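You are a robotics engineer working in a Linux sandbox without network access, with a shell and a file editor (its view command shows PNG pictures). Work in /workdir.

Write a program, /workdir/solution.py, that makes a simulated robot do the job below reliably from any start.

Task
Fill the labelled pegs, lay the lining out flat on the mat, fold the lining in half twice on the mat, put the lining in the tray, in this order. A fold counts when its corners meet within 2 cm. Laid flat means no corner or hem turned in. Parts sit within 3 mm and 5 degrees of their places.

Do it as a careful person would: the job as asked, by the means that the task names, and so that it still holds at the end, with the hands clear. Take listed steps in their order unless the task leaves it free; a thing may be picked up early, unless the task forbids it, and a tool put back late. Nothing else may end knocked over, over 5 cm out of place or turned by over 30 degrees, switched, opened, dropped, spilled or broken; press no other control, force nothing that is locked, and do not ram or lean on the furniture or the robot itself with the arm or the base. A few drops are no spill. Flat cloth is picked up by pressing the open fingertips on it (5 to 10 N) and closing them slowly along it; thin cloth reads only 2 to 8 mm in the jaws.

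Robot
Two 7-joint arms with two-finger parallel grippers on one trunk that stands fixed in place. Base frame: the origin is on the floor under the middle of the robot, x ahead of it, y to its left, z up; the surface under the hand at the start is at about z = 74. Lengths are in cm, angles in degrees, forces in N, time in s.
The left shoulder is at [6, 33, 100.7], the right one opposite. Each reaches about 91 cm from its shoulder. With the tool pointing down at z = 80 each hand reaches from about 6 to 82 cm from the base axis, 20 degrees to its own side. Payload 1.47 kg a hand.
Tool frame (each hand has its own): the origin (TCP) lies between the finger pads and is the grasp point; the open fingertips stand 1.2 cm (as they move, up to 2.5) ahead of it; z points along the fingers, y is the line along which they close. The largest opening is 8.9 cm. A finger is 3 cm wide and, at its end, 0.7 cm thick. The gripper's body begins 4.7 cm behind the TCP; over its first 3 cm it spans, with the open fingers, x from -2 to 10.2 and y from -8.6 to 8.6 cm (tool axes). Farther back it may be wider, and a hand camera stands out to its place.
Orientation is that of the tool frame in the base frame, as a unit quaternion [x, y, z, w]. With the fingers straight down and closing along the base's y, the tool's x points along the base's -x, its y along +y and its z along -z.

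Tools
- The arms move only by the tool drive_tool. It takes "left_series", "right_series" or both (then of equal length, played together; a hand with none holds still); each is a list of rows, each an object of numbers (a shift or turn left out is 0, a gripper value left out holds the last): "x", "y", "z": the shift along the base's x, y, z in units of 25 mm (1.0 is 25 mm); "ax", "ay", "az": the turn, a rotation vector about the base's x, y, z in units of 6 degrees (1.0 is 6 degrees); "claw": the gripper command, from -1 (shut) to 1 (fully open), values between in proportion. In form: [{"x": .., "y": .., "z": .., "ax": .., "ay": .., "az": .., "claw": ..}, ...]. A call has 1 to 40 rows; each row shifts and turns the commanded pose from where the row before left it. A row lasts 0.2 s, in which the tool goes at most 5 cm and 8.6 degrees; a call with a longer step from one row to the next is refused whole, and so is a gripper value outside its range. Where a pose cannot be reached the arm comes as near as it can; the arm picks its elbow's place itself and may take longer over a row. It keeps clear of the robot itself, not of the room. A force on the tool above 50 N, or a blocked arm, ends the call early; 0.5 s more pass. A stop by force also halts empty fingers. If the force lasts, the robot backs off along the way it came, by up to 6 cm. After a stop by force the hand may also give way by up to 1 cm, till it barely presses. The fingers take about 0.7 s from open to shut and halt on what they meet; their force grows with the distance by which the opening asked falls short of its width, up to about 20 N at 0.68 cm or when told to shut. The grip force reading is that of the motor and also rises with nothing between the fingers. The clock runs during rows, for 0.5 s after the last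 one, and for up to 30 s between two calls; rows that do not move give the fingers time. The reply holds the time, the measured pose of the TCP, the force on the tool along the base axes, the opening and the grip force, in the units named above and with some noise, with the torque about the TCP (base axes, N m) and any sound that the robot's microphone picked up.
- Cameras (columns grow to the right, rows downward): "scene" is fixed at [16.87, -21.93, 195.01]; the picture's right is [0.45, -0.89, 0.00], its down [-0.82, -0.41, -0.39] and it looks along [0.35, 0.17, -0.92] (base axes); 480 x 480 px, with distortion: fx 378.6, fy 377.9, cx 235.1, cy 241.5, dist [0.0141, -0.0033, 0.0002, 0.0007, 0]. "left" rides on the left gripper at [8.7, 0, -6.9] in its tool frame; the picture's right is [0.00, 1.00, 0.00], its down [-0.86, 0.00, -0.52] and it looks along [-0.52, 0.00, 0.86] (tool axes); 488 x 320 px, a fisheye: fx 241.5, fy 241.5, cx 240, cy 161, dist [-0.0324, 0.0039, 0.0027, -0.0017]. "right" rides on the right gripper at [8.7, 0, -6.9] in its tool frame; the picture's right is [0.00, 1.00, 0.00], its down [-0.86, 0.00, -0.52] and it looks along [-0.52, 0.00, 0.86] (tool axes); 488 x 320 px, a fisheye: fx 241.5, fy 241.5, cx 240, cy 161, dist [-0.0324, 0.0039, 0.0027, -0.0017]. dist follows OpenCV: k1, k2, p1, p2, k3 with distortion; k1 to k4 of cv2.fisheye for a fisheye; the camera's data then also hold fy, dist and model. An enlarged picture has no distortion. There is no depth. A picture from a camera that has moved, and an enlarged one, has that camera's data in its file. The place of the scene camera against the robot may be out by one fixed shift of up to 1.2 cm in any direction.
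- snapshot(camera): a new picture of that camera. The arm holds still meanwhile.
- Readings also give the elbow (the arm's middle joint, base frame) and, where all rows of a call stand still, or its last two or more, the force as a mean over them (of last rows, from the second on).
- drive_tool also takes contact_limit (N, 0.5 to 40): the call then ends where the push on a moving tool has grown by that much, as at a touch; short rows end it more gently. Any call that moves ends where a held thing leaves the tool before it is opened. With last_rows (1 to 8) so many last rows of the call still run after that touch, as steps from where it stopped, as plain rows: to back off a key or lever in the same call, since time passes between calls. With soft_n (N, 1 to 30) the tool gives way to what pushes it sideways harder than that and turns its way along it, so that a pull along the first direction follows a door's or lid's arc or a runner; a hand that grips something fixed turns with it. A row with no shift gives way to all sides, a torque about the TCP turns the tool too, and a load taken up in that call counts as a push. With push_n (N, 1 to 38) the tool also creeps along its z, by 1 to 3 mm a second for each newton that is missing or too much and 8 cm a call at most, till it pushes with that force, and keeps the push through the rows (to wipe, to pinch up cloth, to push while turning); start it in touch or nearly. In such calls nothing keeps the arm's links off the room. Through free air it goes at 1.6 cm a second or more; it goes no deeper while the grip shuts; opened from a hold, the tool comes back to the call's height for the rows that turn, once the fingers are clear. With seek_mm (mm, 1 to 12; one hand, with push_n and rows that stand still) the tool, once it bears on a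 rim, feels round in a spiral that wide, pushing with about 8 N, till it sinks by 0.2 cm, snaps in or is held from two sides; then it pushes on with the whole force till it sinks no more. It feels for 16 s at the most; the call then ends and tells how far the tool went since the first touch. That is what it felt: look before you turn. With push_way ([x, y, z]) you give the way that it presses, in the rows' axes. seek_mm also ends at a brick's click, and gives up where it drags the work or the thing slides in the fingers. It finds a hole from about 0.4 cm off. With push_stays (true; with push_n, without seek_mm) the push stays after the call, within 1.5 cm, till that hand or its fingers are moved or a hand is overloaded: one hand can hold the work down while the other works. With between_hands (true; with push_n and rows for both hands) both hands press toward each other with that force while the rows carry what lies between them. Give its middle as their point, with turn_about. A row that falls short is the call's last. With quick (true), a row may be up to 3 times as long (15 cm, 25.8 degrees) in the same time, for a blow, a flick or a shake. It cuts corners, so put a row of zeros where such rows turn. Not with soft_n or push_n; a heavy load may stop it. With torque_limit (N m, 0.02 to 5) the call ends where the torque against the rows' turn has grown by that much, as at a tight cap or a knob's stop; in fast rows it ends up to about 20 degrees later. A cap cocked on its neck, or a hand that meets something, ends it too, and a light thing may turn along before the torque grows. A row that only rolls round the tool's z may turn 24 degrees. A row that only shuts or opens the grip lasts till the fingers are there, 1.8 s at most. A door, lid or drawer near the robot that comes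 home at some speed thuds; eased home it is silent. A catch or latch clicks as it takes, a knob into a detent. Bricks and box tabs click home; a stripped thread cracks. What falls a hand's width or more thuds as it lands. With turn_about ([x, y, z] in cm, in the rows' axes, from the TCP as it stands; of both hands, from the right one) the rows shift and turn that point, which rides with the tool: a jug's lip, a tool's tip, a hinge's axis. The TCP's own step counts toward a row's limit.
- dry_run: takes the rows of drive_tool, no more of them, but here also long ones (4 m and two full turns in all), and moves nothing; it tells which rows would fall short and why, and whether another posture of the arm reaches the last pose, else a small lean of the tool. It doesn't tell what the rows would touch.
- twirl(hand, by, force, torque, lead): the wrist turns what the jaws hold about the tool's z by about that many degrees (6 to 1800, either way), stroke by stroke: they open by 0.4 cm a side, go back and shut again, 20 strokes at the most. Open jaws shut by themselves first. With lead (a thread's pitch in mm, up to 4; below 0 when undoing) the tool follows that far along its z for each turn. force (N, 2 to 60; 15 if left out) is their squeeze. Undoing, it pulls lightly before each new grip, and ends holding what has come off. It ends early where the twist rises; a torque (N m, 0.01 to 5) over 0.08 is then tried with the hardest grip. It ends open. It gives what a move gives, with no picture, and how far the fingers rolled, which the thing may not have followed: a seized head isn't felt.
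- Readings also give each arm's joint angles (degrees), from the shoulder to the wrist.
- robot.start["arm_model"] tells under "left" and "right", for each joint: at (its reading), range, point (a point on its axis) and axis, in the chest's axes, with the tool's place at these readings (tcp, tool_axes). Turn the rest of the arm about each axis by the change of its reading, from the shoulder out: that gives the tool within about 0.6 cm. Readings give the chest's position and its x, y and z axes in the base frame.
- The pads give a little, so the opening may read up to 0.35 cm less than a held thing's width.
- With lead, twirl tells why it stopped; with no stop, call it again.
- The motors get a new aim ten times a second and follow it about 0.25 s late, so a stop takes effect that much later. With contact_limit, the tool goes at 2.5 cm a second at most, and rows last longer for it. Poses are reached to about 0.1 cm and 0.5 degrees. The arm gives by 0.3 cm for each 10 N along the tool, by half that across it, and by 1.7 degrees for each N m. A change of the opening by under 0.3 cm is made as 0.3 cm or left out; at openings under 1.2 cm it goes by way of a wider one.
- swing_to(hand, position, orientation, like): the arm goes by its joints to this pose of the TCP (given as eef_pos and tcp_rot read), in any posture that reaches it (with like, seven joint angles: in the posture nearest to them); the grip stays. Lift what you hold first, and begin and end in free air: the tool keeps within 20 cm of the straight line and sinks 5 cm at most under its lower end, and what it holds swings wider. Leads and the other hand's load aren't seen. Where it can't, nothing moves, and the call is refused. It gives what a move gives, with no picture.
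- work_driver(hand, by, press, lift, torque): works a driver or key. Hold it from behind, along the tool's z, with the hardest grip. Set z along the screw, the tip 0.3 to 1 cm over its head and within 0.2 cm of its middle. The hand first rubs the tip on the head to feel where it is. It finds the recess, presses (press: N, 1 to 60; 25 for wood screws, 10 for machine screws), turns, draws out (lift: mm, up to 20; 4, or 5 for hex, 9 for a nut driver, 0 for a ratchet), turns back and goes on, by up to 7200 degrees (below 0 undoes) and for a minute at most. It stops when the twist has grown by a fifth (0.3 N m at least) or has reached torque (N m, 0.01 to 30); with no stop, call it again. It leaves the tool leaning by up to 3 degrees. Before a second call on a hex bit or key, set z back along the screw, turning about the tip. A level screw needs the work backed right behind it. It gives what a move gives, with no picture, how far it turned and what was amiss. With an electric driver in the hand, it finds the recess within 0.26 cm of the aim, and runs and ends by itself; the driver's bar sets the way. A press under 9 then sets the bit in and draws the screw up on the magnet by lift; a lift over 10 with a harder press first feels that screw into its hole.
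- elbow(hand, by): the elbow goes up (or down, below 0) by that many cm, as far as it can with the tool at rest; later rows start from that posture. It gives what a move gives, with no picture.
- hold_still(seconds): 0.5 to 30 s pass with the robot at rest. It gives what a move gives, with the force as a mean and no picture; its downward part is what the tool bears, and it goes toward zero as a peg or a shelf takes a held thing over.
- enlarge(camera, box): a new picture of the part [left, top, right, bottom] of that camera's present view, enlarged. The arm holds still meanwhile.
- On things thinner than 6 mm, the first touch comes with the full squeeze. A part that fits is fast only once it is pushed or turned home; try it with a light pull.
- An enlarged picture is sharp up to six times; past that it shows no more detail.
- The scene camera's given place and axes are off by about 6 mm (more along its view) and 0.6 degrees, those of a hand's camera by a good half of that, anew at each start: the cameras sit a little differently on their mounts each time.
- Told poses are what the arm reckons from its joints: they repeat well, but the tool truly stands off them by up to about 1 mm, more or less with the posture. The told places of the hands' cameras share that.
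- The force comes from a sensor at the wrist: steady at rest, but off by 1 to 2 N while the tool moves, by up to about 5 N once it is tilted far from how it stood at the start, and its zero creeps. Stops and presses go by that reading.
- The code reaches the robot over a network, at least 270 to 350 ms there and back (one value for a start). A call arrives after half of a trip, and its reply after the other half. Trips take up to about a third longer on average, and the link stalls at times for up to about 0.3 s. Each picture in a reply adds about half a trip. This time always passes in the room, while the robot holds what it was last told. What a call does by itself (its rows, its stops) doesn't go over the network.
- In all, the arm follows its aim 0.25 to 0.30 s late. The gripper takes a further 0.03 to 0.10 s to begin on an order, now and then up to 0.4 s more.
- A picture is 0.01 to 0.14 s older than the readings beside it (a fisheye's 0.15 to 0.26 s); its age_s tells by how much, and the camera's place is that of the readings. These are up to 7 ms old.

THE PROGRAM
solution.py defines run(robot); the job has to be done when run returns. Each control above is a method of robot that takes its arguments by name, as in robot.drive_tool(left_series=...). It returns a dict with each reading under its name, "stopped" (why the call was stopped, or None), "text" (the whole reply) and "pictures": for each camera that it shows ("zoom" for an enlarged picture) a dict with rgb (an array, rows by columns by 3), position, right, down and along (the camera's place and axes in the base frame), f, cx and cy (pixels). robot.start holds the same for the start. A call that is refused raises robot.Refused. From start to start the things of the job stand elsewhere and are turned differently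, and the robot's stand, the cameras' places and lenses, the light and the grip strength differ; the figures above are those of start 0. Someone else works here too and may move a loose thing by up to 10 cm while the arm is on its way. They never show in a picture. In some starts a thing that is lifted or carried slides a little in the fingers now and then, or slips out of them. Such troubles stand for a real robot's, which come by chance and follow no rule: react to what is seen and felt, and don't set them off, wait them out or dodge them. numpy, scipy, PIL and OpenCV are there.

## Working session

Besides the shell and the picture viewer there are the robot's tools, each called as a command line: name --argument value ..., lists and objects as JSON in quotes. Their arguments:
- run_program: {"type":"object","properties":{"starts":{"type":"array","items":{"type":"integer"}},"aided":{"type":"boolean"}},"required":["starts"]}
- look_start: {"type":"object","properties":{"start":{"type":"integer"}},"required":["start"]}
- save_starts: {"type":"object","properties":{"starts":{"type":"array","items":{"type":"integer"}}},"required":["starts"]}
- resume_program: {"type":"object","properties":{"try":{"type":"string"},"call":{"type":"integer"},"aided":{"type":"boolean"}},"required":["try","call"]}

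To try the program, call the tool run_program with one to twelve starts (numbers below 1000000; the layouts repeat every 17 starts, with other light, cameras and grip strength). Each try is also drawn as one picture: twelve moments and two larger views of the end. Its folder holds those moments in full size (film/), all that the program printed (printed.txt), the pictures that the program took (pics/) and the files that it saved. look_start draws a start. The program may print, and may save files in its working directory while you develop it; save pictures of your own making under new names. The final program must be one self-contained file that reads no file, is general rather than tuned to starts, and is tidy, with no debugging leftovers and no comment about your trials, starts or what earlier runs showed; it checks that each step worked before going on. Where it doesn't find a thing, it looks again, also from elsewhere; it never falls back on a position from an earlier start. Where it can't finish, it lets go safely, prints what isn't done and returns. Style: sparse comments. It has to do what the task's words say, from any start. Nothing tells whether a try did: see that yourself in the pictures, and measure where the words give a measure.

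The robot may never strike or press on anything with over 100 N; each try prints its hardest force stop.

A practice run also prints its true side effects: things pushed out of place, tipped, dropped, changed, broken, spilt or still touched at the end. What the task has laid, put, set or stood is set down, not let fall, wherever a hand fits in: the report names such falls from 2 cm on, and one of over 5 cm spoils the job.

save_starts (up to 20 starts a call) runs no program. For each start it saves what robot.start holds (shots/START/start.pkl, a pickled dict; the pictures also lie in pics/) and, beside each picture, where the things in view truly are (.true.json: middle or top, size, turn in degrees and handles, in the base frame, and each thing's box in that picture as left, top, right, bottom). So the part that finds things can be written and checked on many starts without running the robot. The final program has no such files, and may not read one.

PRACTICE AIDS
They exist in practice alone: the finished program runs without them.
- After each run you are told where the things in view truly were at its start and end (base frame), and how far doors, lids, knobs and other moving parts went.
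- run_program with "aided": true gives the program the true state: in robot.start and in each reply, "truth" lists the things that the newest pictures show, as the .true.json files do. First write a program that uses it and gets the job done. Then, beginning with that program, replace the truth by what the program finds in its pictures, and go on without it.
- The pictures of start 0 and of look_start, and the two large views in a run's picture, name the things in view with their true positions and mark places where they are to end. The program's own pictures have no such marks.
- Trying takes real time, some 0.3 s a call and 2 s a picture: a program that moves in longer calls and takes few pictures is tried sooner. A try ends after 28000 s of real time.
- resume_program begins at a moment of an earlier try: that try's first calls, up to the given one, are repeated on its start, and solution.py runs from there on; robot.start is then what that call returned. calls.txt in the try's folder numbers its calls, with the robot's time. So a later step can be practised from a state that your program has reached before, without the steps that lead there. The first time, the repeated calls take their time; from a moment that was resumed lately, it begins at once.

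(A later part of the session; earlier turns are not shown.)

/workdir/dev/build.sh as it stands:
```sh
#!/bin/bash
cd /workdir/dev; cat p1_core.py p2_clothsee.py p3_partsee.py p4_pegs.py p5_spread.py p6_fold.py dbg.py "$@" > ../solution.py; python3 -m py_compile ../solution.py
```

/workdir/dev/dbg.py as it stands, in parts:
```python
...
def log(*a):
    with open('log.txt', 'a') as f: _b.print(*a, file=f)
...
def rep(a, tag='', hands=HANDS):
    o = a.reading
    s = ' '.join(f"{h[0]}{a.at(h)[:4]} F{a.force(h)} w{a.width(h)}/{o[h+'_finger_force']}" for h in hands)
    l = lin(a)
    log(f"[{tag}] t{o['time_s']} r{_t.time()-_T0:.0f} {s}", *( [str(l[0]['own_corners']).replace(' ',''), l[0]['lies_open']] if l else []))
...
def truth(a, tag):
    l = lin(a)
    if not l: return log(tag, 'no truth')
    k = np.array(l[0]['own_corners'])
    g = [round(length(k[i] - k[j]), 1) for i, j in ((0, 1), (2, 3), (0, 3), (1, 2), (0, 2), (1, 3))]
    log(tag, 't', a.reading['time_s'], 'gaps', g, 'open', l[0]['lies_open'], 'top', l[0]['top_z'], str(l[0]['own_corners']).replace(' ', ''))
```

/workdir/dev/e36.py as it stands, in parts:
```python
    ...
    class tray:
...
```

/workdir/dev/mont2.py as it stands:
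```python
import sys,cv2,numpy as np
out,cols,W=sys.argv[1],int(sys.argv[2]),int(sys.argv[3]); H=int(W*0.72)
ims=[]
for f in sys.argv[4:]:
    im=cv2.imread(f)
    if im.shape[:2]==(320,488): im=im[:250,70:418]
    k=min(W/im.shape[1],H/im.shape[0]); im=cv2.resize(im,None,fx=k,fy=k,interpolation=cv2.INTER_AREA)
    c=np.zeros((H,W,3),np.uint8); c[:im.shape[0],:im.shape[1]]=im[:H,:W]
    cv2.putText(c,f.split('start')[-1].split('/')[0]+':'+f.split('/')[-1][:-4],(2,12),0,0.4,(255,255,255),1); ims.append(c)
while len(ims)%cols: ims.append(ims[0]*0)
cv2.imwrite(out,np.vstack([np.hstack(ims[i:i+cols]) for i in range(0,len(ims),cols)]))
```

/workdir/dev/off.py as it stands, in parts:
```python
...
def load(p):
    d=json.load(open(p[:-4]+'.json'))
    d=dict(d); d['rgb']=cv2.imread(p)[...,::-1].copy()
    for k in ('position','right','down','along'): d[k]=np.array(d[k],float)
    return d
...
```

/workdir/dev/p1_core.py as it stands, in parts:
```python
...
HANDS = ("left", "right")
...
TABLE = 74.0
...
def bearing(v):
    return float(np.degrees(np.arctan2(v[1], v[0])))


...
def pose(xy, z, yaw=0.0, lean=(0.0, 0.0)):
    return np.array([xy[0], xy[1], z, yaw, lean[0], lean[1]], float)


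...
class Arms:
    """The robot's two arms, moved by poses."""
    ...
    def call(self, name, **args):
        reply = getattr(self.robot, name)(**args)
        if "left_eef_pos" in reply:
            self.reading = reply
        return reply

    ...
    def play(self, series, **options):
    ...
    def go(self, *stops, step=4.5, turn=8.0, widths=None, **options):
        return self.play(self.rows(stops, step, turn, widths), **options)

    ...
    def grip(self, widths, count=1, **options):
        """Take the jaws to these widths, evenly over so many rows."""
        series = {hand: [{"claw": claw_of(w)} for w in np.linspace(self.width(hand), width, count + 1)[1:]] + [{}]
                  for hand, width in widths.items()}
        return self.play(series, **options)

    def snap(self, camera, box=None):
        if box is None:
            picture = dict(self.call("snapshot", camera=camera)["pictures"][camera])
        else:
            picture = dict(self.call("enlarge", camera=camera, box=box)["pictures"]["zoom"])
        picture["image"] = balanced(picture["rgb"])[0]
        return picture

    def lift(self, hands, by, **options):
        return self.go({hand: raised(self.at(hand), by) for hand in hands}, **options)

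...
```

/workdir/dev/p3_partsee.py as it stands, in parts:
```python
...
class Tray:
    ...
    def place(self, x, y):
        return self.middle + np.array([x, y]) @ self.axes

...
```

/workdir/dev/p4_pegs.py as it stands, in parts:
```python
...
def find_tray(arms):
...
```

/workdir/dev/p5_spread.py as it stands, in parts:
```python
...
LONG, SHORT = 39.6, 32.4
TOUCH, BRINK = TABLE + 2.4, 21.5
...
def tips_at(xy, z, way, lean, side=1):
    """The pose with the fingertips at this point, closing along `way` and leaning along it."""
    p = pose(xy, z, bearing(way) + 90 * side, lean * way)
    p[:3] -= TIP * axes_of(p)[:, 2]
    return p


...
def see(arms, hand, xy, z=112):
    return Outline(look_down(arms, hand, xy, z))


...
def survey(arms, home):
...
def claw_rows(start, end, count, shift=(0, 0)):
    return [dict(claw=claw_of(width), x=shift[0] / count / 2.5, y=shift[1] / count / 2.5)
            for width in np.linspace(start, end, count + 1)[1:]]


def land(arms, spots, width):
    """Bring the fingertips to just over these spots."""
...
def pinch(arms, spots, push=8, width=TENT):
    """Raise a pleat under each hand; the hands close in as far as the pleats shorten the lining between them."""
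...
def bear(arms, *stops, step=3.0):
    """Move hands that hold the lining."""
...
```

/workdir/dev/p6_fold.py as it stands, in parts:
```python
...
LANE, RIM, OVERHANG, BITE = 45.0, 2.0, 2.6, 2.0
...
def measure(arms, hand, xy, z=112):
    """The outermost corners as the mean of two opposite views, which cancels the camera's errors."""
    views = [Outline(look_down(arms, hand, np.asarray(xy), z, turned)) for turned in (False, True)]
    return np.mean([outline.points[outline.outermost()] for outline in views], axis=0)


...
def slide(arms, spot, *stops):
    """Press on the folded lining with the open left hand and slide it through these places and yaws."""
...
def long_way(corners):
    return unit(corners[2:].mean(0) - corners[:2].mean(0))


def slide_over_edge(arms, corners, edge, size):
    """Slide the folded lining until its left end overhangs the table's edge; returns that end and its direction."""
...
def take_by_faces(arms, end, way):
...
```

resume_program --try "062_start36" --call 334 --aided true

```text
start 36: the program ran to its end; ended at 817 s after 12 calls; force stops 0; side effects: none; picture: runs/064_start36/film.png
truly, at the start (base frame, cm): spool of red thread middle [24.6, 10.0, 75.6], turned 156.0 degrees; roll of teal binding middle [26.1, 38.2, 75.6], turned -152.0 degrees; roll of black webbing middle [26.6, 25.4, 76.0], turned -176.0 degrees; lining middle [59.5, 25.7, 76.0], its own corners [[56.2, 33.2, 74.1], [50.1, 19.7, 75.5], [70.0, 24.0, 74.1], [59.2, 37.8, 74.1]], 28% lying open; mat top [54.5, -8.0, 74.0], turned -90.0 degrees; tray top [37.7, -42.0, 74.5], turned -90.0 degrees; leaflet middle [71.2, -19.8, 87.3], turned -86.0 degrees; trimmings board middle [30.1, 26.3, 74.4], turned -91.0 degrees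; tray middle [41.5, -42.0, 76.5], turned -90.0 degrees
truly, at the end (base frame, cm): spool of red thread middle [52.8, -33.8, 79.3], turned 4.0 degrees; roll of teal binding middle [52.8, -42.1, 77.8], turned -155.0 degrees; roll of black webbing middle [52.7, -50.2, 78.0], turned -177.0 degrees; lining middle [38.0, -10.1, 74.4], its own corners [[46.0, -0.8, 74.3], [45.9, -0.7, 74.2], [45.3, -0.7, 74.1], [45.8, -1.3, 74.8]], 25% lying open; mat top [54.5, -8.0, 74.0], turned -90.0 degrees; tray top [37.7, -42.0, 74.5], turned -90.0 degrees; tray middle [41.5, -42.0, 76.5], turned -90.0 degrees; trimmings board middle [30.2, 36.2, 74.4], turned -91.0 degrees; leaflet middle [71.2, -19.8, 87.3], turned -86.0 degrees
FAILED the lining is not in the fingers
816.7 1325
```

```bash
cd /workdir; ls -lt --time-style=full-iso runs | head -4; awk '$2>420 && $2<432' runs/062_start35/calls.txt
```

```text
total 492
drwxr-xr-x 4 agent agent 4096 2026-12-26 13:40:02.501283087 +0000 064_start36
drwxr-xr-x 4 agent agent 4096 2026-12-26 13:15:39.977348768 +0000 063_start50
drwxr-xr-x 4 agent agent 4096 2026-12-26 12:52:35.777410931 +0000 062_start34
186 421.9 s drive_tool
187 423.3 s drive_tool
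188 428.3 s drive_tool
189 428.6 s snapshot
190 429.9 s drive_tool
191 430.3 s snapshot
```

```bash
cd /workdir; cut -c1-330 runs/063_start50/log.txt; cat runs/064_start36/log.txt | cut -c1-250; ls runs/063_start50/pics | grep png; python3 dev/mont2.py tmp/m.png 5 320 $(ls runs/063_start50/pics/*.png | grep -v '/000' | sort -t/ -k4 -n| tail -26) $(ls runs/064_start36/pics/*zoom.png | tail -1)
```

```text
[LOOK] t485.7 r593  [[56.3,-20.0,74.1],[53.0,16.5,74.1],[23.5,19.4,74.4],[23.7,-20.0,74.1]] 1.0
STEP turn [[10.5, -14.0, -2.9, 124.3, 1.4, 85.5, -162.4], [19.5, 26.5, 23.8, 57.1, 0.0, 110.3, -138.2]]
  share 0.955 lack [ 0.4  0.5 -0.   0.6] skew -0.1 hem 0.1 spread ['+0.4/89/0.03', '+0.2/87/0.04', '-0.9/113/0.24', '+0.4/83/0.03']
turn 19 [39.9 -0.1] 0.24433043599128723
[dragged] t502.9 r620 l[50.6 13.  76.6 45.4] F[-1.2 -0.1  3.9] w0.0/19.9 r[  23.7  -14.    76.6 -134.8] F[ 0.7 -1.1  5. ] w0.0/22.8 [[20.0,-17.3,71.0],[53.0,-9.5,74.4],[55.1,16.6,76.2],[21.0,15.3,69.4]] 0.84
[LOOK] t508.4 r628  [[20.9,-17.2,70.1],[53.0,-9.5,74.4],[55.1,17.2,75.1],[21.2,15.3,69.3]] 0.83
STEP turn [[-21.0, -16.0, 25.3, 124.5, 7.5, 86.0, -169.4], [28.8, 25.2, 8.3, 57.1, 6.5, 110.9, -141.7]]
  share 0.775 lack [-2.   8.4 -0.4  7.7] skew 3.0 hem 1.2  ['+0.4/83/0.03', '-0.7/120/0.23', '-0.4/72/0.17', '+0.2/90/0.03']
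turn 16 [38.5  0.3] 3.4741523265838627
[dragged] t525.9 r662 l[51.3 10.8 76.6 45.2] F[-0.7  0.1  4.2] w0.0/20.5 r[  28.7  -11.7   76.6 -134.8] F[-0.5 -1.1  5.8] w0.0/22.9 [[23.2,21.2,74.1],[29.3,-14.5,74.1],[59.0,-13.5,74.3],[55.4,20.3,74.1]] 0.92
[LOOK] t532.3 r669  [[23.2,21.2,74.1],[29.3,-14.4,74.1],[59.0,-13.5,74.3],[55.4,20.3,74.1]] 0.92
STEP wipe [[-42.5, -20.3, 43.6, 124.0, 13.0, 87.4, -175.3], [34.8, 25.1, -1.0, 57.2, 9.8, 110.9, -143.7]]
  share 0.889 lack [-0.3  6.   0.6  1. ] skew -1.8 hem 1.0 spread ['-0.7/120/0.21', '-0.6/81/0.07', '+0.3/93/0.05', '+0.2/89/0.02']
[ZOOM] t535.4 r672  [[23.2,21.2,74.1],[29.3,-14.4,74.1],[59.0,-13.5,74.3],[55.4,20.3,74.1]] 0.92
[out] t547.8 r690 l[22.5 17.2 76.6 90.5] F[ 0.4 -0.5  0.4] w0.0/19.4 r[ 21.8 -14.1  76.6 -90.3] F[0.9 1.1 4. ] w0.0/22.7 [[22.2,21.6,69.2],[21.8,-15.3,72.0],[49.9,-17.6,74.3],[49.2,21.9,74.1]] 0.9
   !! 550.0 stopped in row 5 (left hand): the force on the tool passed its limit at 50 N (the readings are from after the stop); the commanded pose is now the measured one
[back] t550.0 r695 l[22.5 17.6 76.6 90.1] F[-0.5  0.6  6. ] w0.0/19.8 r[ 22.4 -14.1  76.6 -90.3] F[0.3 0.4 1. ] w0.0/22.8 [[21.9,21.8,69.2],[21.9,-15.0,72.0],[49.9,-17.6,74.3],[49.2,21.9,74.1]] 0.91
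[LOOK] t555.9 r704  [[22.2,21.9,69.2],[21.9,-14.7,71.9],[49.9,-17.6,74.3],[49.2,21.9,74.1]] 0.89
STEP stretch [[10.6, -14.3, -3.2, 124.5, 1.6, 85.5, -162.4], [31.4, 24.7, 4.2, 57.5, 8.0, 110.7, -142.6]]
  share 0.847 lack [4.  0.  5.1 0.6] skew -0.6 hem 0.3 spread ['+0.2/87/0.06', '+0.3/85/0.07', '+0.3/92/0.03', '+0.1/89/0.03']
pair (2, 0)
[stretched] t567.8 r729 l[55.3 17.1 76.6 89.7] F[-1.6 -1.3  3.6] w0.0/20.0 r[ 24.8 -18.3  76.6 -89.8] F[0.3 2.7 4.3] w0.0/23.0 [[23.7,18.7,74.1],[21.2,-18.6,72.5],[52.1,-19.5,74.4],[56.4,19.5,74.1]] 0.93
[LOOK] t573.1 r738  [[23.8,19.1,74.1],[21.1,-18.3,72.9],[52.2,-19.6,74.3],[56.0,18.5,74.1]] 0.92
STEP wipe [[2.0, -14.2, 4.7, 124.4, 2.8, 85.5, -164.2], [30.9, 25.1, 5.2, 57.2, 7.3, 110.7, -142.1]]
  share 0.921 lack [0.4 1.2 0.  1.4] skew 3.8 hem 1.2 spread ['-1.6/86/0.14', '+0.3/86/0.05', '-0.7/80/0.03', '+0.2/90/0.03']
[ZOOM] t576.5 r744  [[23.8,19.1,74.1],[21.1,-18.3,72.9],[52.2,-19.6,74.3],[56.0,18.5,74.1]] 0.92
[out] t588.6 r769 l[23.  13.9 76.6 90.2] F[ 0.8 -0.4  4.8] w0.0/20.1 r[ 23.1 -14.3  76.6 -90.2] F[1.  0.2 4.4] w0.0/22.8 [[22.4,19.0,64.4],[21.2,-16.4,64.9],[43.0,-19.2,74.3],[44.0,19.5,74.1]] 0.69
[back] t594.4 r787 l[35.  14.  76.6 90.2] F[-0.9 -0.7  4.4] w0.0/20.0 r[ 35.  -14.3  76.6 -89.8] F[0.  0.4 0.9] w0.0/22.7 [[22.9,19.6,74.1],[22.1,-19.3,74.1],[51.0,-17.1,74.5],[46.7,19.4,74.1]] 0.77
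[LOOK] t599.9 r795  [[22.9,19.6,74.1],[22.0,-19.3,74.1],[51.0,-17.1,74.5],[46.7,19.4,74.1]] 0.77
STEP stretch [[4.0, -14.2, 2.7, 124.4, 2.7, 85.5, -164.3], [18.5, 26.0, 24.6, 57.8, 0.3, 110.1, -138.1]]
  share 0.777 lack [3.  1.5 8.2 0. ] skew -0.6 hem 1.8 spread ['-0.8/88/0.05', '-0.6/76/0.03', '+0.4/85/0.10', '+0.1/90/0.03']
pair (2, 0)
[stretched] t611.0 r813 l[55.3 17.5 76.6 90.4] F[-1.4 -0.3  5.9] w0.0/19.8 r[ 25.  -17.5  76.6 -90.2] F[-1.2  1.2  5.3] w0.0/21.7 [[23.7,19.3,74.1],[23.7,-20.4,74.1],[55.3,-19.2,74.3],[56.3,19.7,74.1]] 0.98
[LOOK] t616.3 r820  [[23.7,19.3,74.1],[23.8,-20.2,74.1],[55.3,-19.2,74.3],[56.2,19.4,74.1]] 0.97
STEP end [[-5.7, -14.3, 11.7, 124.1, 4.4, 85.9, -165.8], [17.3, 26.6, 27.2, 57.4, -1.2, 110.2, -137.3]]
  share 0.94 lack [1.  1.3 0.  0.4] skew 1.8 hem 1.0 spread ['+0.5/88/0.03', '+0.3/85/0.08', '+0.6/83/0.03', '+0.2/90/0.03']
[ZOOM] t620.4 r825  [[23.7,19.3,74.1],[23.8,-20.2,74.1],[55.3,-19.2,74.3],[56.2,19.4,74.1]] 0.97
[crest] t814.8 r1318 r[ 37.8 -19.2  76.9  -0.6] F[0.3 0.2 4. ] w0.0/22.3 [[46.0,-0.8,74.3],[45.9,-0.7,74.2],[45.3,-0.7,74.1],[45.8,-1.2,74.8]] 0.25
   !! 816.7 stopped in row 3 (right hand): the held thing left the tool; the commanded pose is now the measured one
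FAILED the lining is not in the fingers
282_right.png
283_zoom.png
290_right.png
291_zoom.png
299_right.png
300_zoom.png
302_right.png
303_zoom.png
308_scene.png
312_right.png
313_zoom.png
319_right.png
320_zoom.png
322_right.png
323_zoom.png
328_scene.png
332_right.png
333_zoom.png
339_right.png
340_zoom.png
343_right.png
344_zoom.png
```

View /workdir/tmp/m.png

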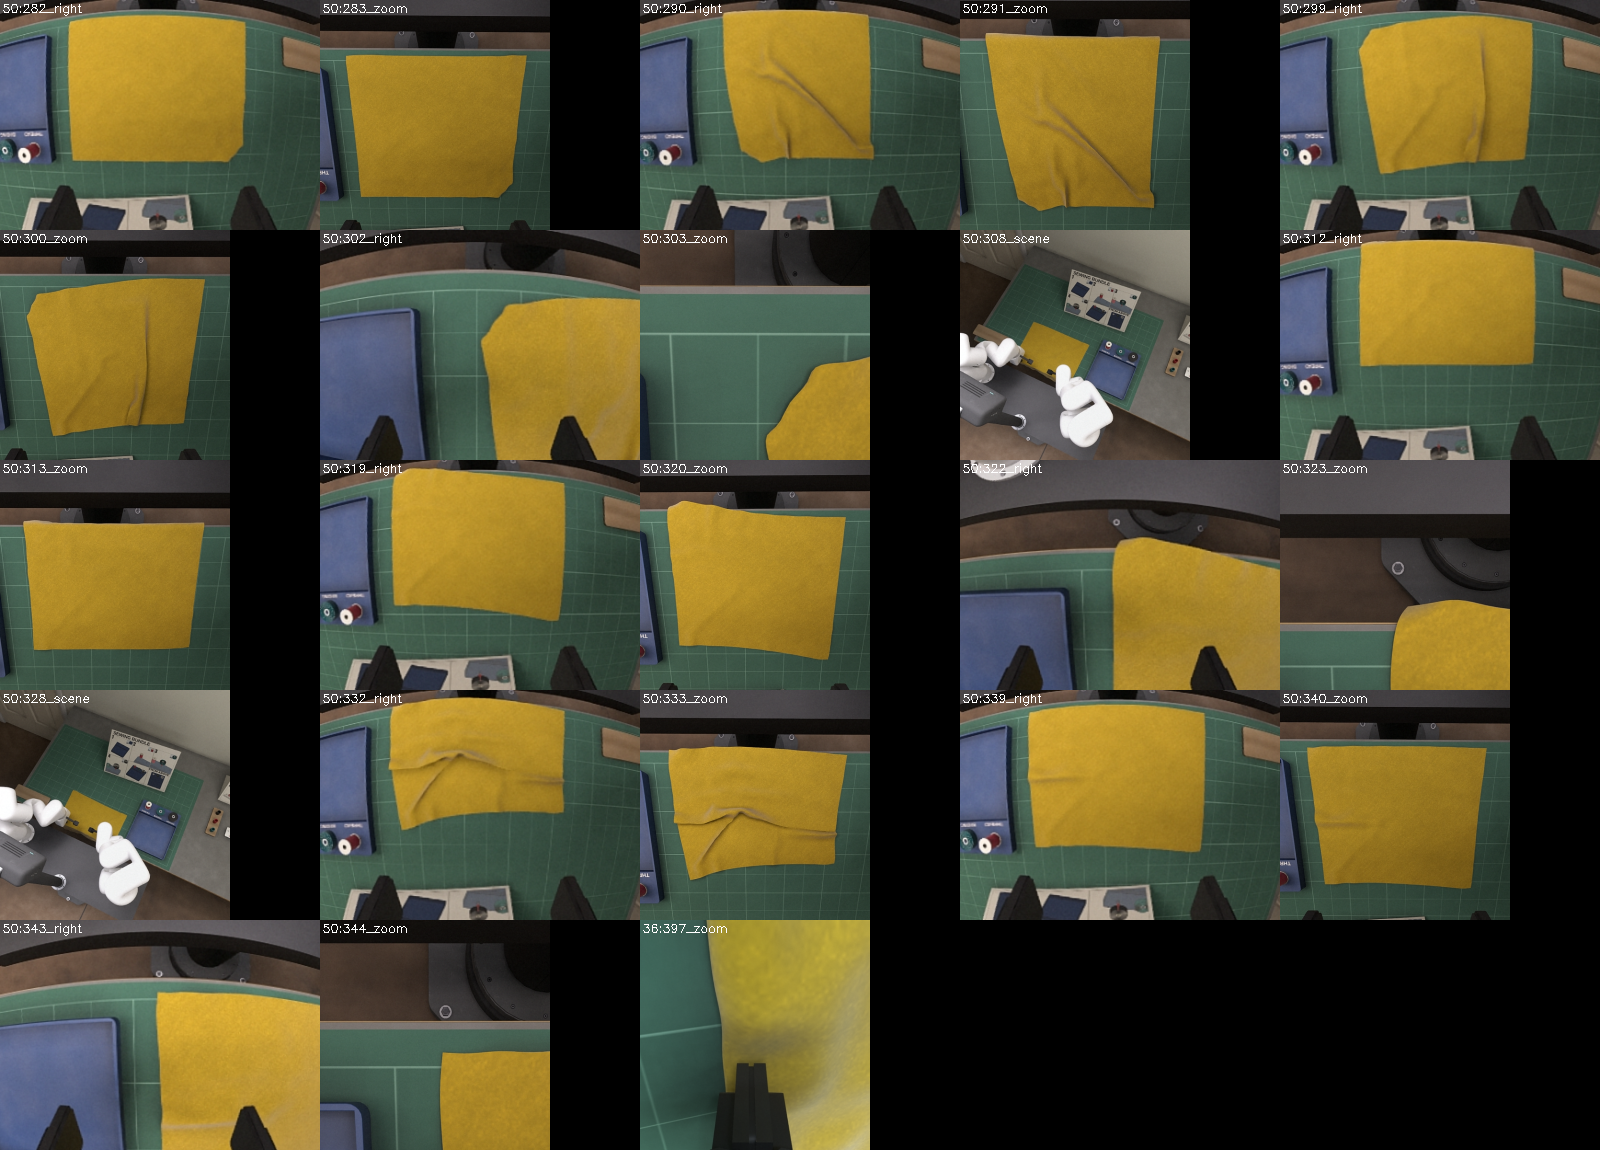

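```bash
cd /workdir
cat > dev/e39.py <<'E'
def crest(a, tray, lean, w, inside, push):
    ready = tray.place(-3.8, 32)
    corners = measure(a, "right", ready - [0, 6], 100)
    c, way = corners[:2].mean(0), long_way(corners)
    a.holding = {"right": 0}
    land(a, {"right": tips_at(c + (inside - w / 2) * way, TABLE + 0.4, way, lean, -1)}, w)
    a.play({"right": [{}] * 7 + claw_rows(w, 0, 6, (w / 2 - 0.3) * way) + [{}]}, push_n=push)
    rep(a, 'crest', ['right'])
    a.call('enlarge', camera='right', box=[150, 70, 340, 260])
    def stop(y, z, lean):
        return {"right": tips_at(tray.place(-3.8, y), TABLE + z, tray.axes[1], lean, -1)}
    bear(a, stop(21, 4, 20), stop(15, 6, 40), stop(0, 5.5, 40), stop(-5.8, 4, 35), stop(-8.3, 2, 35), step=1.5)
    rep(a, 'laid', ['right'])
    a.grip({"right": 2})
    a.holding.clear()
    a.go(stop(-10, 5.5, 35), stop(-11, 14, 10), step=1.5)
    see(a, "right", tray.well, 100)
    truth(a, 'TRAY')
def along(a, tray, w, inside, push):
    ready = tray.place(-3.8, 32)
    corners = measure(a, "right", ready - [0, 6], 100)
    c, way = corners[:2].mean(0), long_way(corners)
    a.holding = {"right": 0}
    pinch(a, {"right": pose(c + inside * way, TOUCH + 0.3, bearing(way) - 180)}, push, w)
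    a.call('enlarge', camera='right', box=[110, 20, 380, 260]); a.snap('scene')
    def stop(y, z):
        return {"right": pose(tray.place(-3.8, y), TOUCH + z, tray.yaw - 90)}
    bear(a, stop(21, 4.5), stop(15, 5.5), stop(0, 5.5), stop(-6, 4), stop(-8.3, 1.5), step=1.5)
    rep(a, 'laid', ['right'])
    a.holding.clear()
    a.play({"right": [{}] * 5 + claw_rows(0.3, w + 0.4, 7) + [{}]}, push_n=4)
    a.lift(["right"], 7)
    see(a, "right", tray.well, 100)
    truth(a, 'TRAY')
def run(robot):
    a = Arms(robot)
    try:
        VARIANT
    except Failed as e:
        log('FAILED', e); print('FAILED', e); a.snap('scene')
E
cat > dev/var.sh <<'E'
#!/bin/bash
cd /workdir/dev; python3 - "$1" "$2" <<'P'
import sys
open('_v.py','w').write(open(sys.argv[1]).read().replace('VARIANT', sys.argv[2]))
P
./build.sh _v.py
E
chmod +x dev/var.sh; dev/var.sh e39.py "along(a, find_tray(a), 4.2, 1.3, 8)"
```

```text
(no output)
```

resume_program --try "062_start36" --call 334 --aided true

```text
start 36: the program ran to its end; ended at 840 s after 17 calls; force stops 0; side effects: none; picture: runs/065_start36/film.png
truly, at the start (base frame, cm): spool of red thread middle [24.6, 10.0, 75.6], turned 156.0 degrees; roll of teal binding middle [26.1, 38.2, 75.6], turned -152.0 degrees; roll of black webbing middle [26.6, 25.4, 76.0], turned -176.0 degrees; lining middle [59.5, 25.7, 76.0], its own corners [[56.2, 33.2, 74.1], [50.1, 19.7, 75.5], [70.0, 24.0, 74.1], [59.2, 37.8, 74.1]], 28% lying open; mat top [54.5, -8.0, 74.0], turned -90.0 degrees; tray top [37.7, -42.0, 74.5], turned -90.0 degrees; leaflet middle [71.2, -19.8, 87.3], turned -86.0 degrees; trimmings board middle [30.1, 26.3, 74.4], turned -91.0 degrees; tray middle [41.5, -42.0, 76.5], turned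 -90.0 degrees
truly, at the end (base frame, cm): spool of red thread middle [52.8, -33.8, 79.3], turned 4.0 degrees; roll of teal binding middle [52.8, -42.1, 77.8], turned -155.0 degrees; roll of black webbing middle [52.7, -50.2, 78.0], turned -177.0 degrees; lining middle [37.7, -41.4, 75.0], its own corners [[45.5, -31.7, 74.8], [45.4, -31.7, 74.7], [44.9, -31.8, 74.6], [45.6, -33.6, 75.3]], 26% lying open; mat top [54.5, -8.0, 74.0], turned -90.0 degrees; tray top [37.7, -42.0, 74.5], turned -90.0 degrees; tray middle [41.5, -42.0, 76.5], turned -90.0 degrees; trimmings board middle [30.2, 36.2, 74.4], turned -91.0 degrees; leaflet middle [71.2, -19.8, 87.3], turned -86.0 degrees; teal cord lock barrel middle [56.0, -74.5, 76.4], turned -90.0 degrees; red cord lock barrel middle [62.0, -74.5, 76.4], turned -90.0 degrees; barrel block middle [62.0, -74.5, 74.6], turned -90.0 degrees
```

```bash
cd /workdir; dev/var.sh e39.py "crest(a, find_tray(a), 6, 4.4, 3.3, 10)"
```

```text
(no output)
```

resume_program --try "062_start36" --call 334 --aided true

```text
start 36: the program ran to its end; ended at 839 s after 16 calls; force stops 0; side effects: none; picture: runs/066_start36/film.png
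truly, at the start (base frame, cm): spool of red thread middle [24.6, 10.0, 75.6], turned 156.0 degrees; roll of teal binding middle [26.1, 38.2, 75.6], turned -152.0 degrees; roll of black webbing middle [26.6, 25.4, 76.0], turned -176.0 degrees; lining middle [59.5, 25.7, 76.0], its own corners [[56.2, 33.2, 74.1], [50.1, 19.7, 75.5], [70.0, 24.0, 74.1], [59.2, 37.8, 74.1]], 28% lying open; mat top [54.5, -8.0, 74.0], turned -90.0 degrees; tray top [37.7, -42.0, 74.5], turned -90.0 degrees; leaflet middle [71.2, -19.8, 87.3], turned -86.0 degrees; trimmings board middle [30.1, 26.3, 74.4], turned -91.0 degrees; tray middle [41.5, -42.0, 76.5], turned -90.0 degrees
truly, at the end (base frame, cm): spool of red thread middle [52.8, -33.8, 79.3], turned 4.0 degrees; roll of teal binding middle [52.8, -42.1, 77.8], turned -155.0 degrees; roll of black webbing middle [52.7, -50.2, 78.0], turned -177.0 degrees; lining middle [37.4, -42.6, 75.0], its own corners [[45.9, -34.5, 74.7], [44.9, -32.3, 74.7], [44.5, -32.2, 74.6], [45.9, -35.3, 75.4]], 27% lying open; mat top [54.5, -8.0, 74.0], turned -90.0 degrees; tray top [37.7, -42.0, 74.5], turned -90.0 degrees; tray middle [41.5, -42.0, 76.5], turned -90.0 degrees; trimmings board middle [30.2, 36.2, 74.4], turned -91.0 degrees; leaflet middle [71.2, -19.8, 87.3], turned -86.0 degrees; teal cord lock barrel middle [56.0, -74.5, 76.4], turned -90.0 degrees; red cord lock barrel middle [62.0, -74.5, 76.4], turned -90.0 degrees
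```

```bash
cd /workdir; cut -c1-250 runs/06[56]_start36/log.txt; python3 dev/mont2.py tmp/m.png 4 390 $(for r in 065 066; do ls runs/${r}_start36/pics/*.png | grep -v '/000' | sort -t/ -k4 -n| tail -n +4; done)
```

```text
[pinched] t813.5 r65 r[ 37.6 -18.8  79.4 -90.9] F[ 0.5  0.3 -0.1] w0.19/28.5 [[46.4,-1.7,74.3],[46.3,-1.5,74.2],[45.6,-1.5,74.1],[46.1,-2.7,74.9]] 0.24
[laid] t820.6 r115 r[ 37.4 -50.4  78.  -89.8] F[1.  0.6 0.3] w0.19/28.1 [[45.5,-31.7,74.8],[45.4,-31.7,74.7],[44.9,-31.8,74.6],[45.6,-33.7,75.3]] 0.25
TRAY t 839.0 gaps [0.1, 2.1, 2.0, 0.5, 0.6, 2.0] open 0.26 top 76.8 [[45.5,-31.7,74.8],[45.4,-31.7,74.7],[44.9,-31.8,74.6],[45.6,-33.6,75.3]]
[crest] t814.3 r83 r[ 37.7 -17.2  76.7  -0.9] F[ 0.  -2.6  9.8] w0.35/28.4 [[46.1,-0.9,74.3],[45.9,-0.7,74.2],[45.3,-0.7,74.1],[45.8,-1.2,74.8]] 0.22
[laid] t822.9 r151 r[ 37.2 -51.7  77.5  -0.1] F[0.7 0.6 0. ] w0.32/28.5 [[45.9,-34.5,74.7],[44.9,-32.3,74.6],[44.5,-32.2,74.6],[45.9,-35.3,75.4]] 0.26
TRAY t 838.1 gaps [2.4, 3.5, 1.1, 0.4, 2.7, 3.2] open 0.27 top 77.0 [[45.9,-34.5,74.7],[44.9,-32.3,74.7],[44.5,-32.2,74.6],[45.9,-35.3,75.4]]
```

View /workdir/tmp/m.png

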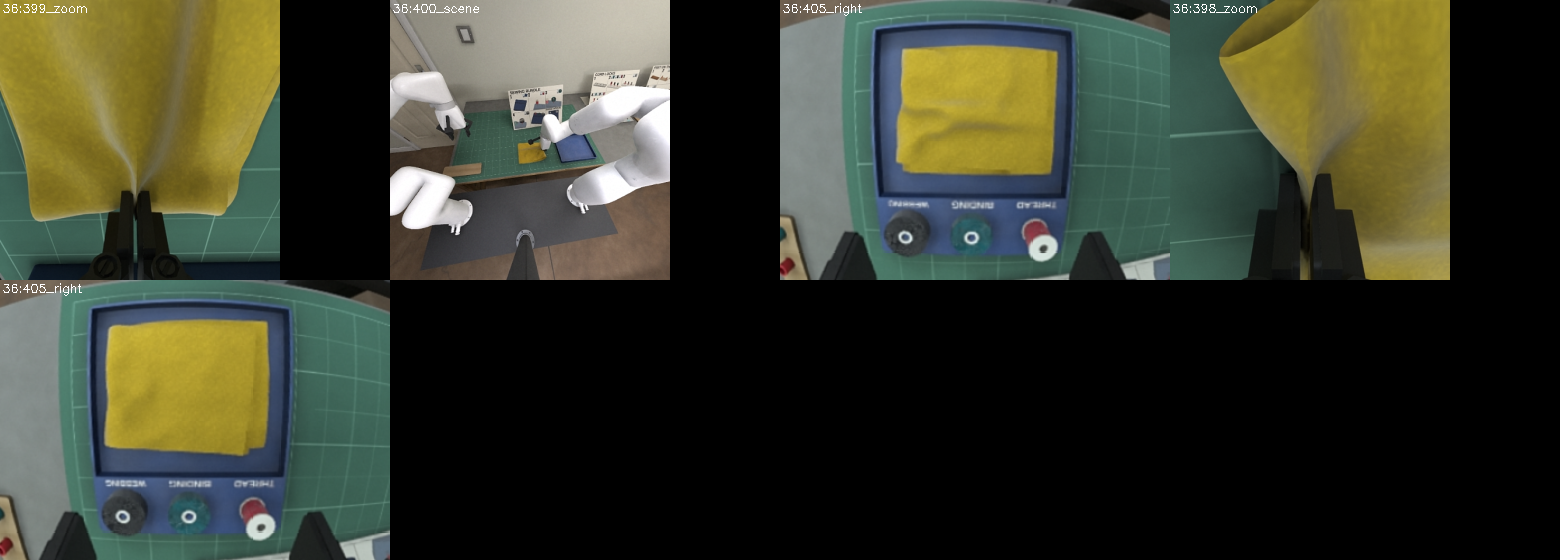

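```bash
cd /workdir; python3 - <<'E'
p='dev/e39.py'; s=open(p).read()
s=s.replace('def run(robot):','''def curl(a, edge, over):
    corners = measure(a, "left", [LANE, -8], 100)
    spot = [LANE, edge - 31]
    slide(a, pose(corners.mean(0), TOUCH, bearing(long_way(corners)) + 180), (spot, 270), (spot, 90), ([LANE, edge - 27], 90))
    truth(a, 'BACK')
    end, way = slide_over_edge(a, measure(a, "left", [LANE, edge - 27], 100), edge, LONG / 2)
    take_by_faces(a, end, way)
    def stop(run, z, lean):
        return {"left": tips_at(end - (BITE + run) * way, TABLE + z, way, lean)}
    bear(a, stop(0.5, 1.0, -50), stop(1.5, 1.0, 0), stop(2.5, 1.0, over), step=1.0)
    rep(a, 'curled', ['left'])
    a.grip({"left": 2.5}); a.holding.clear()
    a.go(stop(0, 6, over), stop(0, 12, 0), step=1.5)
    truth(a, 'CURL'); a.snap('left')
    tray = find_tray(a)
    corners = measure(a, "left", [LANE, edge - 14], 100)
    ready = tray.place(-3.8, 32)
    slide(a, pose(corners.mean(0), TOUCH, bearing(long_way(corners))), (spot, 110), (spot, 270), (ready, 270 + tray.yaw))
    truth(a, 'TURNED')
    crest(a, tray, 8, 3.6, 2.0, 5)
def run(robot):''')
open(p,'w').write(s)
E
dev/var.sh e39.py "along(a, find_tray(a), 4.2, -0.4, 12)"
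```

```text
(no output)
```

resume_program --try "062_start36" --call 334 --aided true

```text
start 36: the program ran to its end; ended at 835 s after 17 calls; force stops 0; side effects: none; picture: runs/067_start36/film.png
truly, at the start (base frame, cm): spool of red thread middle [24.6, 10.0, 75.6], turned 156.0 degrees; roll of teal binding middle [26.1, 38.2, 75.6], turned -152.0 degrees; roll of black webbing middle [26.6, 25.4, 76.0], turned -176.0 degrees; lining middle [59.5, 25.7, 76.0], its own corners [[56.2, 33.2, 74.1], [50.1, 19.7, 75.5], [70.0, 24.0, 74.1], [59.2, 37.8, 74.1]], 28% lying open; mat top [54.5, -8.0, 74.0], turned -90.0 degrees; tray top [37.7, -42.0, 74.5], turned -90.0 degrees; leaflet middle [71.2, -19.8, 87.3], turned -86.0 degrees; trimmings board middle [30.1, 26.3, 74.4], turned -91.0 degrees; tray middle [41.5, -42.0, 76.5], turned -90.0 degrees
truly, at the end (base frame, cm): spool of red thread middle [52.8, -33.8, 79.3], turned 4.0 degrees; roll of teal binding middle [52.8, -42.1, 77.8], turned -155.0 degrees; roll of black webbing middle [52.7, -50.2, 78.0], turned -177.0 degrees; lining middle [37.4, -39.7, 75.3], its own corners [[45.4, -30.2, 74.8], [45.5, -30.4, 74.7], [45.0, -30.5, 74.6], [44.4, -32.3, 75.3]], 25% lying open; mat top [54.5, -8.0, 74.0], turned -90.0 degrees; tray top [37.7, -42.0, 74.5], turned -90.0 degrees; tray middle [41.5, -42.0, 76.5], turned -90.0 degrees; trimmings board middle [30.2, 36.2, 74.4], turned -91.0 degrees; leaflet middle [71.2, -19.8, 87.3], turned -86.0 degrees; teal cord lock barrel middle [56.0, -74.5, 76.4], turned -90.0 degrees; red cord lock barrel middle [62.0, -74.5, 76.4], turned -90.0 degrees
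```

```bash
cd /workdir; dev/var.sh e39.py "curl(a, 45.7, 30)"
```

```text
(no output)
```

resume_program --try "062_start36" --call 334 --aided true

```text
start 36: the program ran to its end; ended at 961 s after 54 calls; force stops 0; side effects: none; picture: runs/068_start36/film.png
truly, at the start (base frame, cm): spool of red thread middle [24.6, 10.0, 75.6], turned 156.0 degrees; roll of teal binding middle [26.1, 38.2, 75.6], turned -152.0 degrees; roll of black webbing middle [26.6, 25.4, 76.0], turned -176.0 degrees; lining middle [59.5, 25.7, 76.0], its own corners [[56.2, 33.2, 74.1], [50.1, 19.7, 75.5], [70.0, 24.0, 74.1], [59.2, 37.8, 74.1]], 28% lying open; mat top [54.5, -8.0, 74.0], turned -90.0 degrees; tray top [37.7, -42.0, 74.5], turned -90.0 degrees; leaflet middle [71.2, -19.8, 87.3], turned -86.0 degrees; trimmings board middle [30.1, 26.3, 74.4], turned -91.0 degrees; tray middle [41.5, -42.0, 76.5], turned -90.0 degrees
truly, at the end (base frame, cm): spool of red thread middle [52.8, -33.8, 79.3], turned 4.0 degrees; roll of teal binding middle [52.8, -42.1, 77.8], turned -155.0 degrees; roll of black webbing middle [52.7, -50.2, 78.0], turned -177.0 degrees; lining middle [37.6, -9.8, 74.4], its own corners [[45.7, -0.8, 74.3], [45.6, -0.5, 74.2], [45.0, -0.5, 74.1], [45.4, -1.0, 74.8]], 27% lying open; mat top [54.5, -8.0, 74.0], turned -90.0 degrees; tray top [37.7, -42.0, 74.5], turned -90.0 degrees; tray middle [41.5, -42.0, 76.5], turned -90.0 degrees; trimmings board middle [30.2, 36.2, 74.4], turned -91.0 degrees; leaflet middle [71.2, -19.8, 87.3], turned -86.0 degrees; teal cord lock barrel middle [56.0, -74.5, 76.4], turned -90.0 degrees; red cord lock barrel middle [62.0, -74.5, 76.4], turned -90.0 degrees
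```

```bash
cd /workdir; cut -c1-250 runs/06[78]_start36/log.txt; python3 dev/mont2.py tmp/m.png 5 320 $(for r in 067 068; do ls runs/${r}_start36/pics/*.png | grep -v '/000' | sort -t/ -k4 -n| tail -n +4; done)
```

```text
[pinched] t813.5 r80 r[ 37.6 -20.5  79.2 -90.8] F[ 0.3  0.2 -0.4] w0.16/22.9 [[46.3,-1.7,74.3],[46.2,-1.5,74.2],[45.6,-1.6,74.1],[46.1,-3.1,74.9]] 0.24
[laid] t820.5 r125 r[ 37.4 -50.4  77.8 -90.1] F[ 0.8  0.4 -0.2] w0.16/22.5 [[45.4,-30.2,74.8],[45.5,-30.4,74.7],[45.0,-30.5,74.6],[44.4,-32.4,75.3]] 0.24
TRAY t 834.4 gaps [0.2, 2.0, 2.4, 0.5, 0.5, 2.3] open 0.25 top 78.2 [[45.4,-30.2,74.8],[45.5,-30.4,74.7],[45.0,-30.5,74.6],[44.4,-32.3,75.3]]
[slid] t820.5 r78 l[45.1 18.4 76.2 90.3] F[-0.5 -1.7  5.7] w7.05/1.5 [[37.2,8.4,74.3],[37.3,8.2,74.2],[38.0,8.2,74.1],[37.4,8.8,74.8]] 0.26
BACK t 822.0 gaps [0.2, 1.1, 0.7, 0.7, 0.8, 0.9] open 0.26 top 75.5 [[37.2,8.4,74.3],[37.3,8.2,74.2],[38.0,8.2,74.1],[37.4,8.8,74.8]]
[slid] t841.9 r120 l[ 45.1  38.9  76.2 179.7] F[-0.6 -1.6  5. ] w7.05/1.2 [[37.0,28.9,74.3],[37.1,28.6,74.2],[37.8,28.6,74.1],[37.2,29.2,74.8]] 0.26
piece [[36.8 28.5] [53.3 28.4] [53.4 47.8] [36.9 48. ]] [16.5 19.4 16.5 19.5] end [45.1 48.3]
SLIDE t 854.2 gaps [0.4, 1.1, 0.7, 0.7, 1.0, 0.9] open 0.26 top 75.5 [[36.9,28.9,74.3],[37.1,28.6,74.2],[37.8,28.6,74.1],[37.2,29.2,74.8]]
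[before] t858.1 r150 l[ 45.2  53.5  74.6 179.4] F[-1.2  0.3 -0.9] w4.4/0.0 [[36.9,28.9,74.3],[37.1,28.6,74.2],[37.8,28.6,74.1],[37.2,29.2,74.8]] 0.26
[faces] t863.2 r166 l[ 45.1  48.3  74.8 179.6] F[-1.8 -0.8  2.6] w0.51/28.2 [[36.9,29.0,74.3],[37.1,28.7,74.2],[37.7,28.7,74.1],[37.2,29.4,74.8]] 0.26
[curled] t867.8 r192 l[ 45.1  42.9  76.9 180. ] F[-0.7  1.6  5.2] w0.43/27.8 [[36.8,28.8,74.3],[37.0,28.5,74.2],[37.7,28.5,74.1],[37.1,29.1,74.8]] 0.21
CURL t 872.5 gaps [0.2, 1.0, 0.7, 0.7, 0.8, 0.9] open 0.27 top 75.8 [[36.8,28.4,74.3],[36.9,28.2,74.2],[37.6,28.2,74.1],[37.1,28.8,74.8]]
[slid] t910.6 r340 l[ 37.5 -10.1  76.2 269.8] F[-0.2  2.1  5. ] w7.05/1.4 [[45.7,-0.8,74.3],[45.6,-0.5,74.2],[45.0,-0.5,74.1],[45.4,-1.0,74.8]] 0.26
TURNED t 911.9 gaps [0.3, 0.9, 0.6, 0.6, 0.8, 0.8] open 0.26 top 75.6 [[45.7,-0.8,74.3],[45.6,-0.5,74.2],[45.0,-0.5,74.1],[45.4,-1.0,74.8]]
   !! 935.0 right hand out of reach, approached as far as the arm can: row 1 (row 1: joint 7 at its end (1 is at the shoulder); short by 0.0 cm and 0.0 degrees)
[crest] t935.0 r379 r[ 37.1 -20.   77.2  -1.4] F[0.4 0.2 0. ] w3.59/0.1 [[45.7,-0.8,74.3],[45.6,-0.5,74.2],[45.0,-0.5,74.1],[45.4,-1.0,74.8]] 0.26
[laid] t945.1 r402 r[ 37.3 -51.3  78.2   0.5] F[-2.3  7.9 10.2] w3.4/0.2 [[45.7,-0.8,74.3],[45.6,-0.5,74.2],[45.0,-0.5,74.1],[45.4,-1.0,74.8]] 0.27
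TRAY t 960.2 gaps [0.3, 0.9, 0.6, 0.6, 0.8, 0.8] open 0.27 top 75.6 [[45.7,-0.8,74.3],[45.6,-0.5,74.2],[45.0,-0.5,74.1],[45.4,-1.0,74.8]]
```

View /workdir/tmp/m.png

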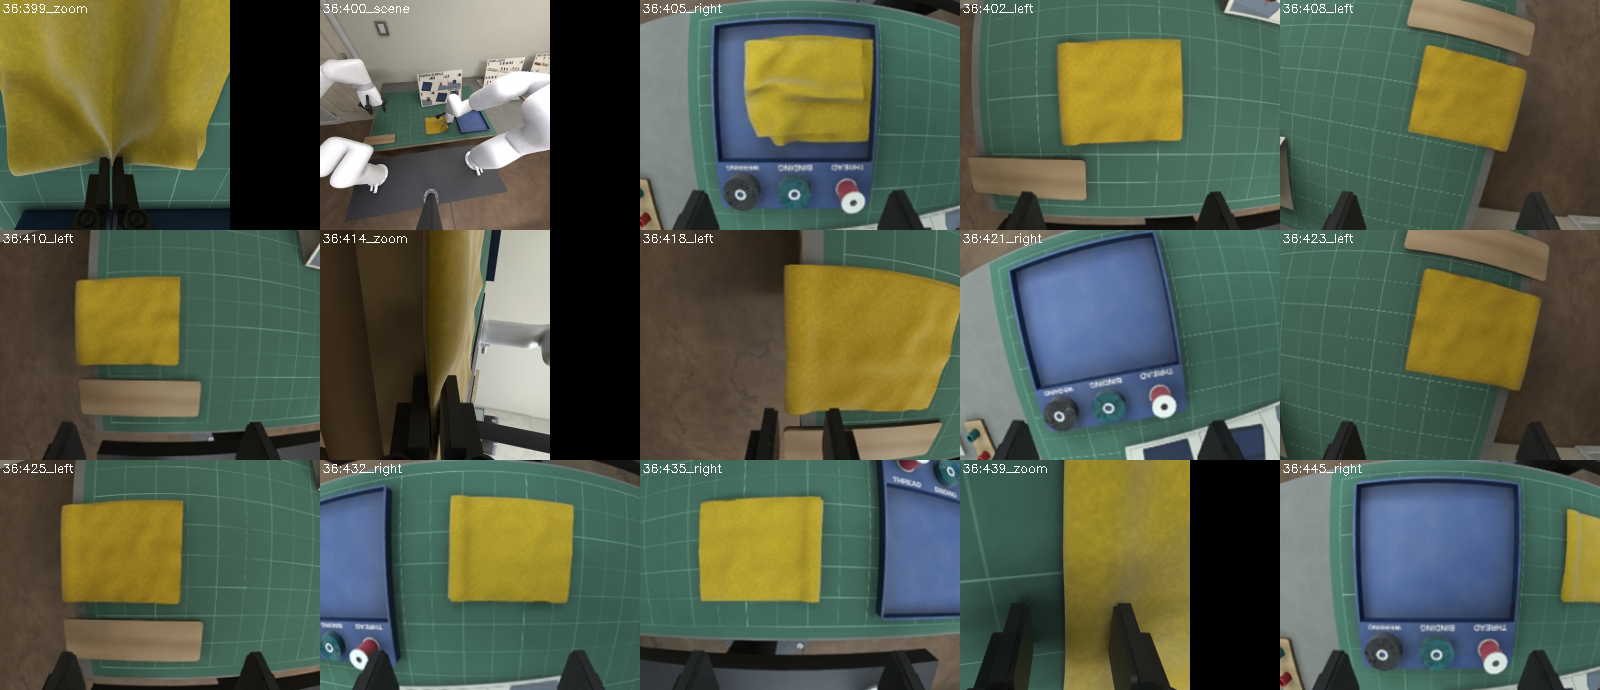

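```bash
cd /workdir
python3 - <<'E'
p='dev/e39.py'; s=open(p).read()
s=s.replace('''    land(a, {"right": tips_at(c + (inside - w / 2) * way, TABLE + 0.4, way, lean, -1)}, w)''','''    land(a, {"right": tips_at(c + (inside - w / 2) * way, TABLE + 0.4, way, lean, -3)}, w)
    a.call('enlarge', camera='right', box=[150, 70, 340, 260])''')
s=s.replace("tray.axes[1], lean, -1)}","tray.axes[1], lean, -3)}")
s=s.replace('''    crest(a, tray, 8, 3.6, 2.0, 5)
''','''    crest(a, tray, 8, 3.6, 2.0, 5)
    survey(a, np.array([40, -25.5]))
    for h in HANDS:
        for by in (-12, 30):
            log(h, a.reading[h + '_elbow'], a.reading[h + '_joint angles'], a.reading['time_s'])
            r = a.call('elbow', hand=h, by=by); log(r['text'][:200].replace('\\n', ' | '))
        log(h, a.reading[h + '_elbow'], a.reading[h + '_joint angles'], a.reading['time_s'])
    log([j['range'] for j in a.robot.start['arm_model']['left']['joints']] if 'arm_model' in a.robot.start else list(a.robot.start))
''')
open(p,'w').write(s)
import pickle,glob
d=pickle.load(open(glob.glob('shots/*/start.pkl')[0],'rb'))
m=d['arm_model']; print(type(m['left']), m['left'].keys() if hasattr(m['left'],'keys') else ''); print([j['range'] for j in m['left']['joints']]); print([j['range'] for j in m['right']['joints']])
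E
dev/var.sh e39.py "curl(a, 45.7, 30)"
```

```text
<class 'dict'> dict_keys(['at', 'range', 'point', 'axis', 'slides', 'tcp', 'tool_axes'])Traceback (most recent call last):
  File "<stdin>", line 18, in <module>
KeyError: 'joints'
```

resume_program --try "062_start36" --call 334 --aided true

```text
start 36: the program crashed; ended at 973 s after 62 calls; force stops 0; side effects: none; picture: runs/069_start36/film.png
truly, at the start (base frame, cm): spool of red thread middle [24.6, 10.0, 75.6], turned 156.0 degrees; roll of teal binding middle [26.1, 38.2, 75.6], turned -152.0 degrees; roll of black webbing middle [26.6, 25.4, 76.0], turned -176.0 degrees; lining middle [59.5, 25.7, 76.0], its own corners [[56.2, 33.2, 74.1], [50.1, 19.7, 75.5], [70.0, 24.0, 74.1], [59.2, 37.8, 74.1]], 28% lying open; mat top [54.5, -8.0, 74.0], turned -90.0 degrees; tray top [37.7, -42.0, 74.5], turned -90.0 degrees; leaflet middle [71.2, -19.8, 87.3], turned -86.0 degrees; trimmings board middle [30.1, 26.3, 74.4], turned -91.0 degrees; tray middle [41.5, -42.0, 76.5], turned -90.0 degrees
truly, at the end (base frame, cm): spool of red thread middle [52.8, -33.8, 79.3], turned 4.0 degrees; roll of teal binding middle [52.8, -42.1, 77.8], turned -155.0 degrees; roll of black webbing middle [52.7, -50.2, 78.0], turned -177.0 degrees; lining middle [37.3, -41.0, 74.9], its own corners [[45.1, -31.5, 74.8], [44.9, -31.5, 74.7], [44.5, -31.5, 74.6], [45.1, -32.0, 75.4]], 26% lying open; mat top [54.5, -8.0, 74.0], turned -90.0 degrees; tray top [37.7, -42.0, 74.5], turned -90.0 degrees; trimmings board middle [30.2, 36.2, 74.4], turned -91.0 degrees; leaflet middle [71.2, -19.8, 87.3], turned -86.0 degrees; tray middle [41.5, -42.0, 76.5], turned -90.0 degrees
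Traceback (most recent call last):
  File "solution.py", line 1354, in run
    curl(a, 45.7, 30)
    ~~~~^^^^^^^^^^^^^
  File "solution.py", line 1350, in curl
    log([j['range'] for j in a.robot.start['arm_model']['left']['joints']] if 'arm_model' in a.robot.start else list(a.robot.start))
                             ~~~~~~~~~~~~~~~~~~~~~~~~~~~~~~~~~~^^^^^^^^^^
KeyError: 'joints'
```

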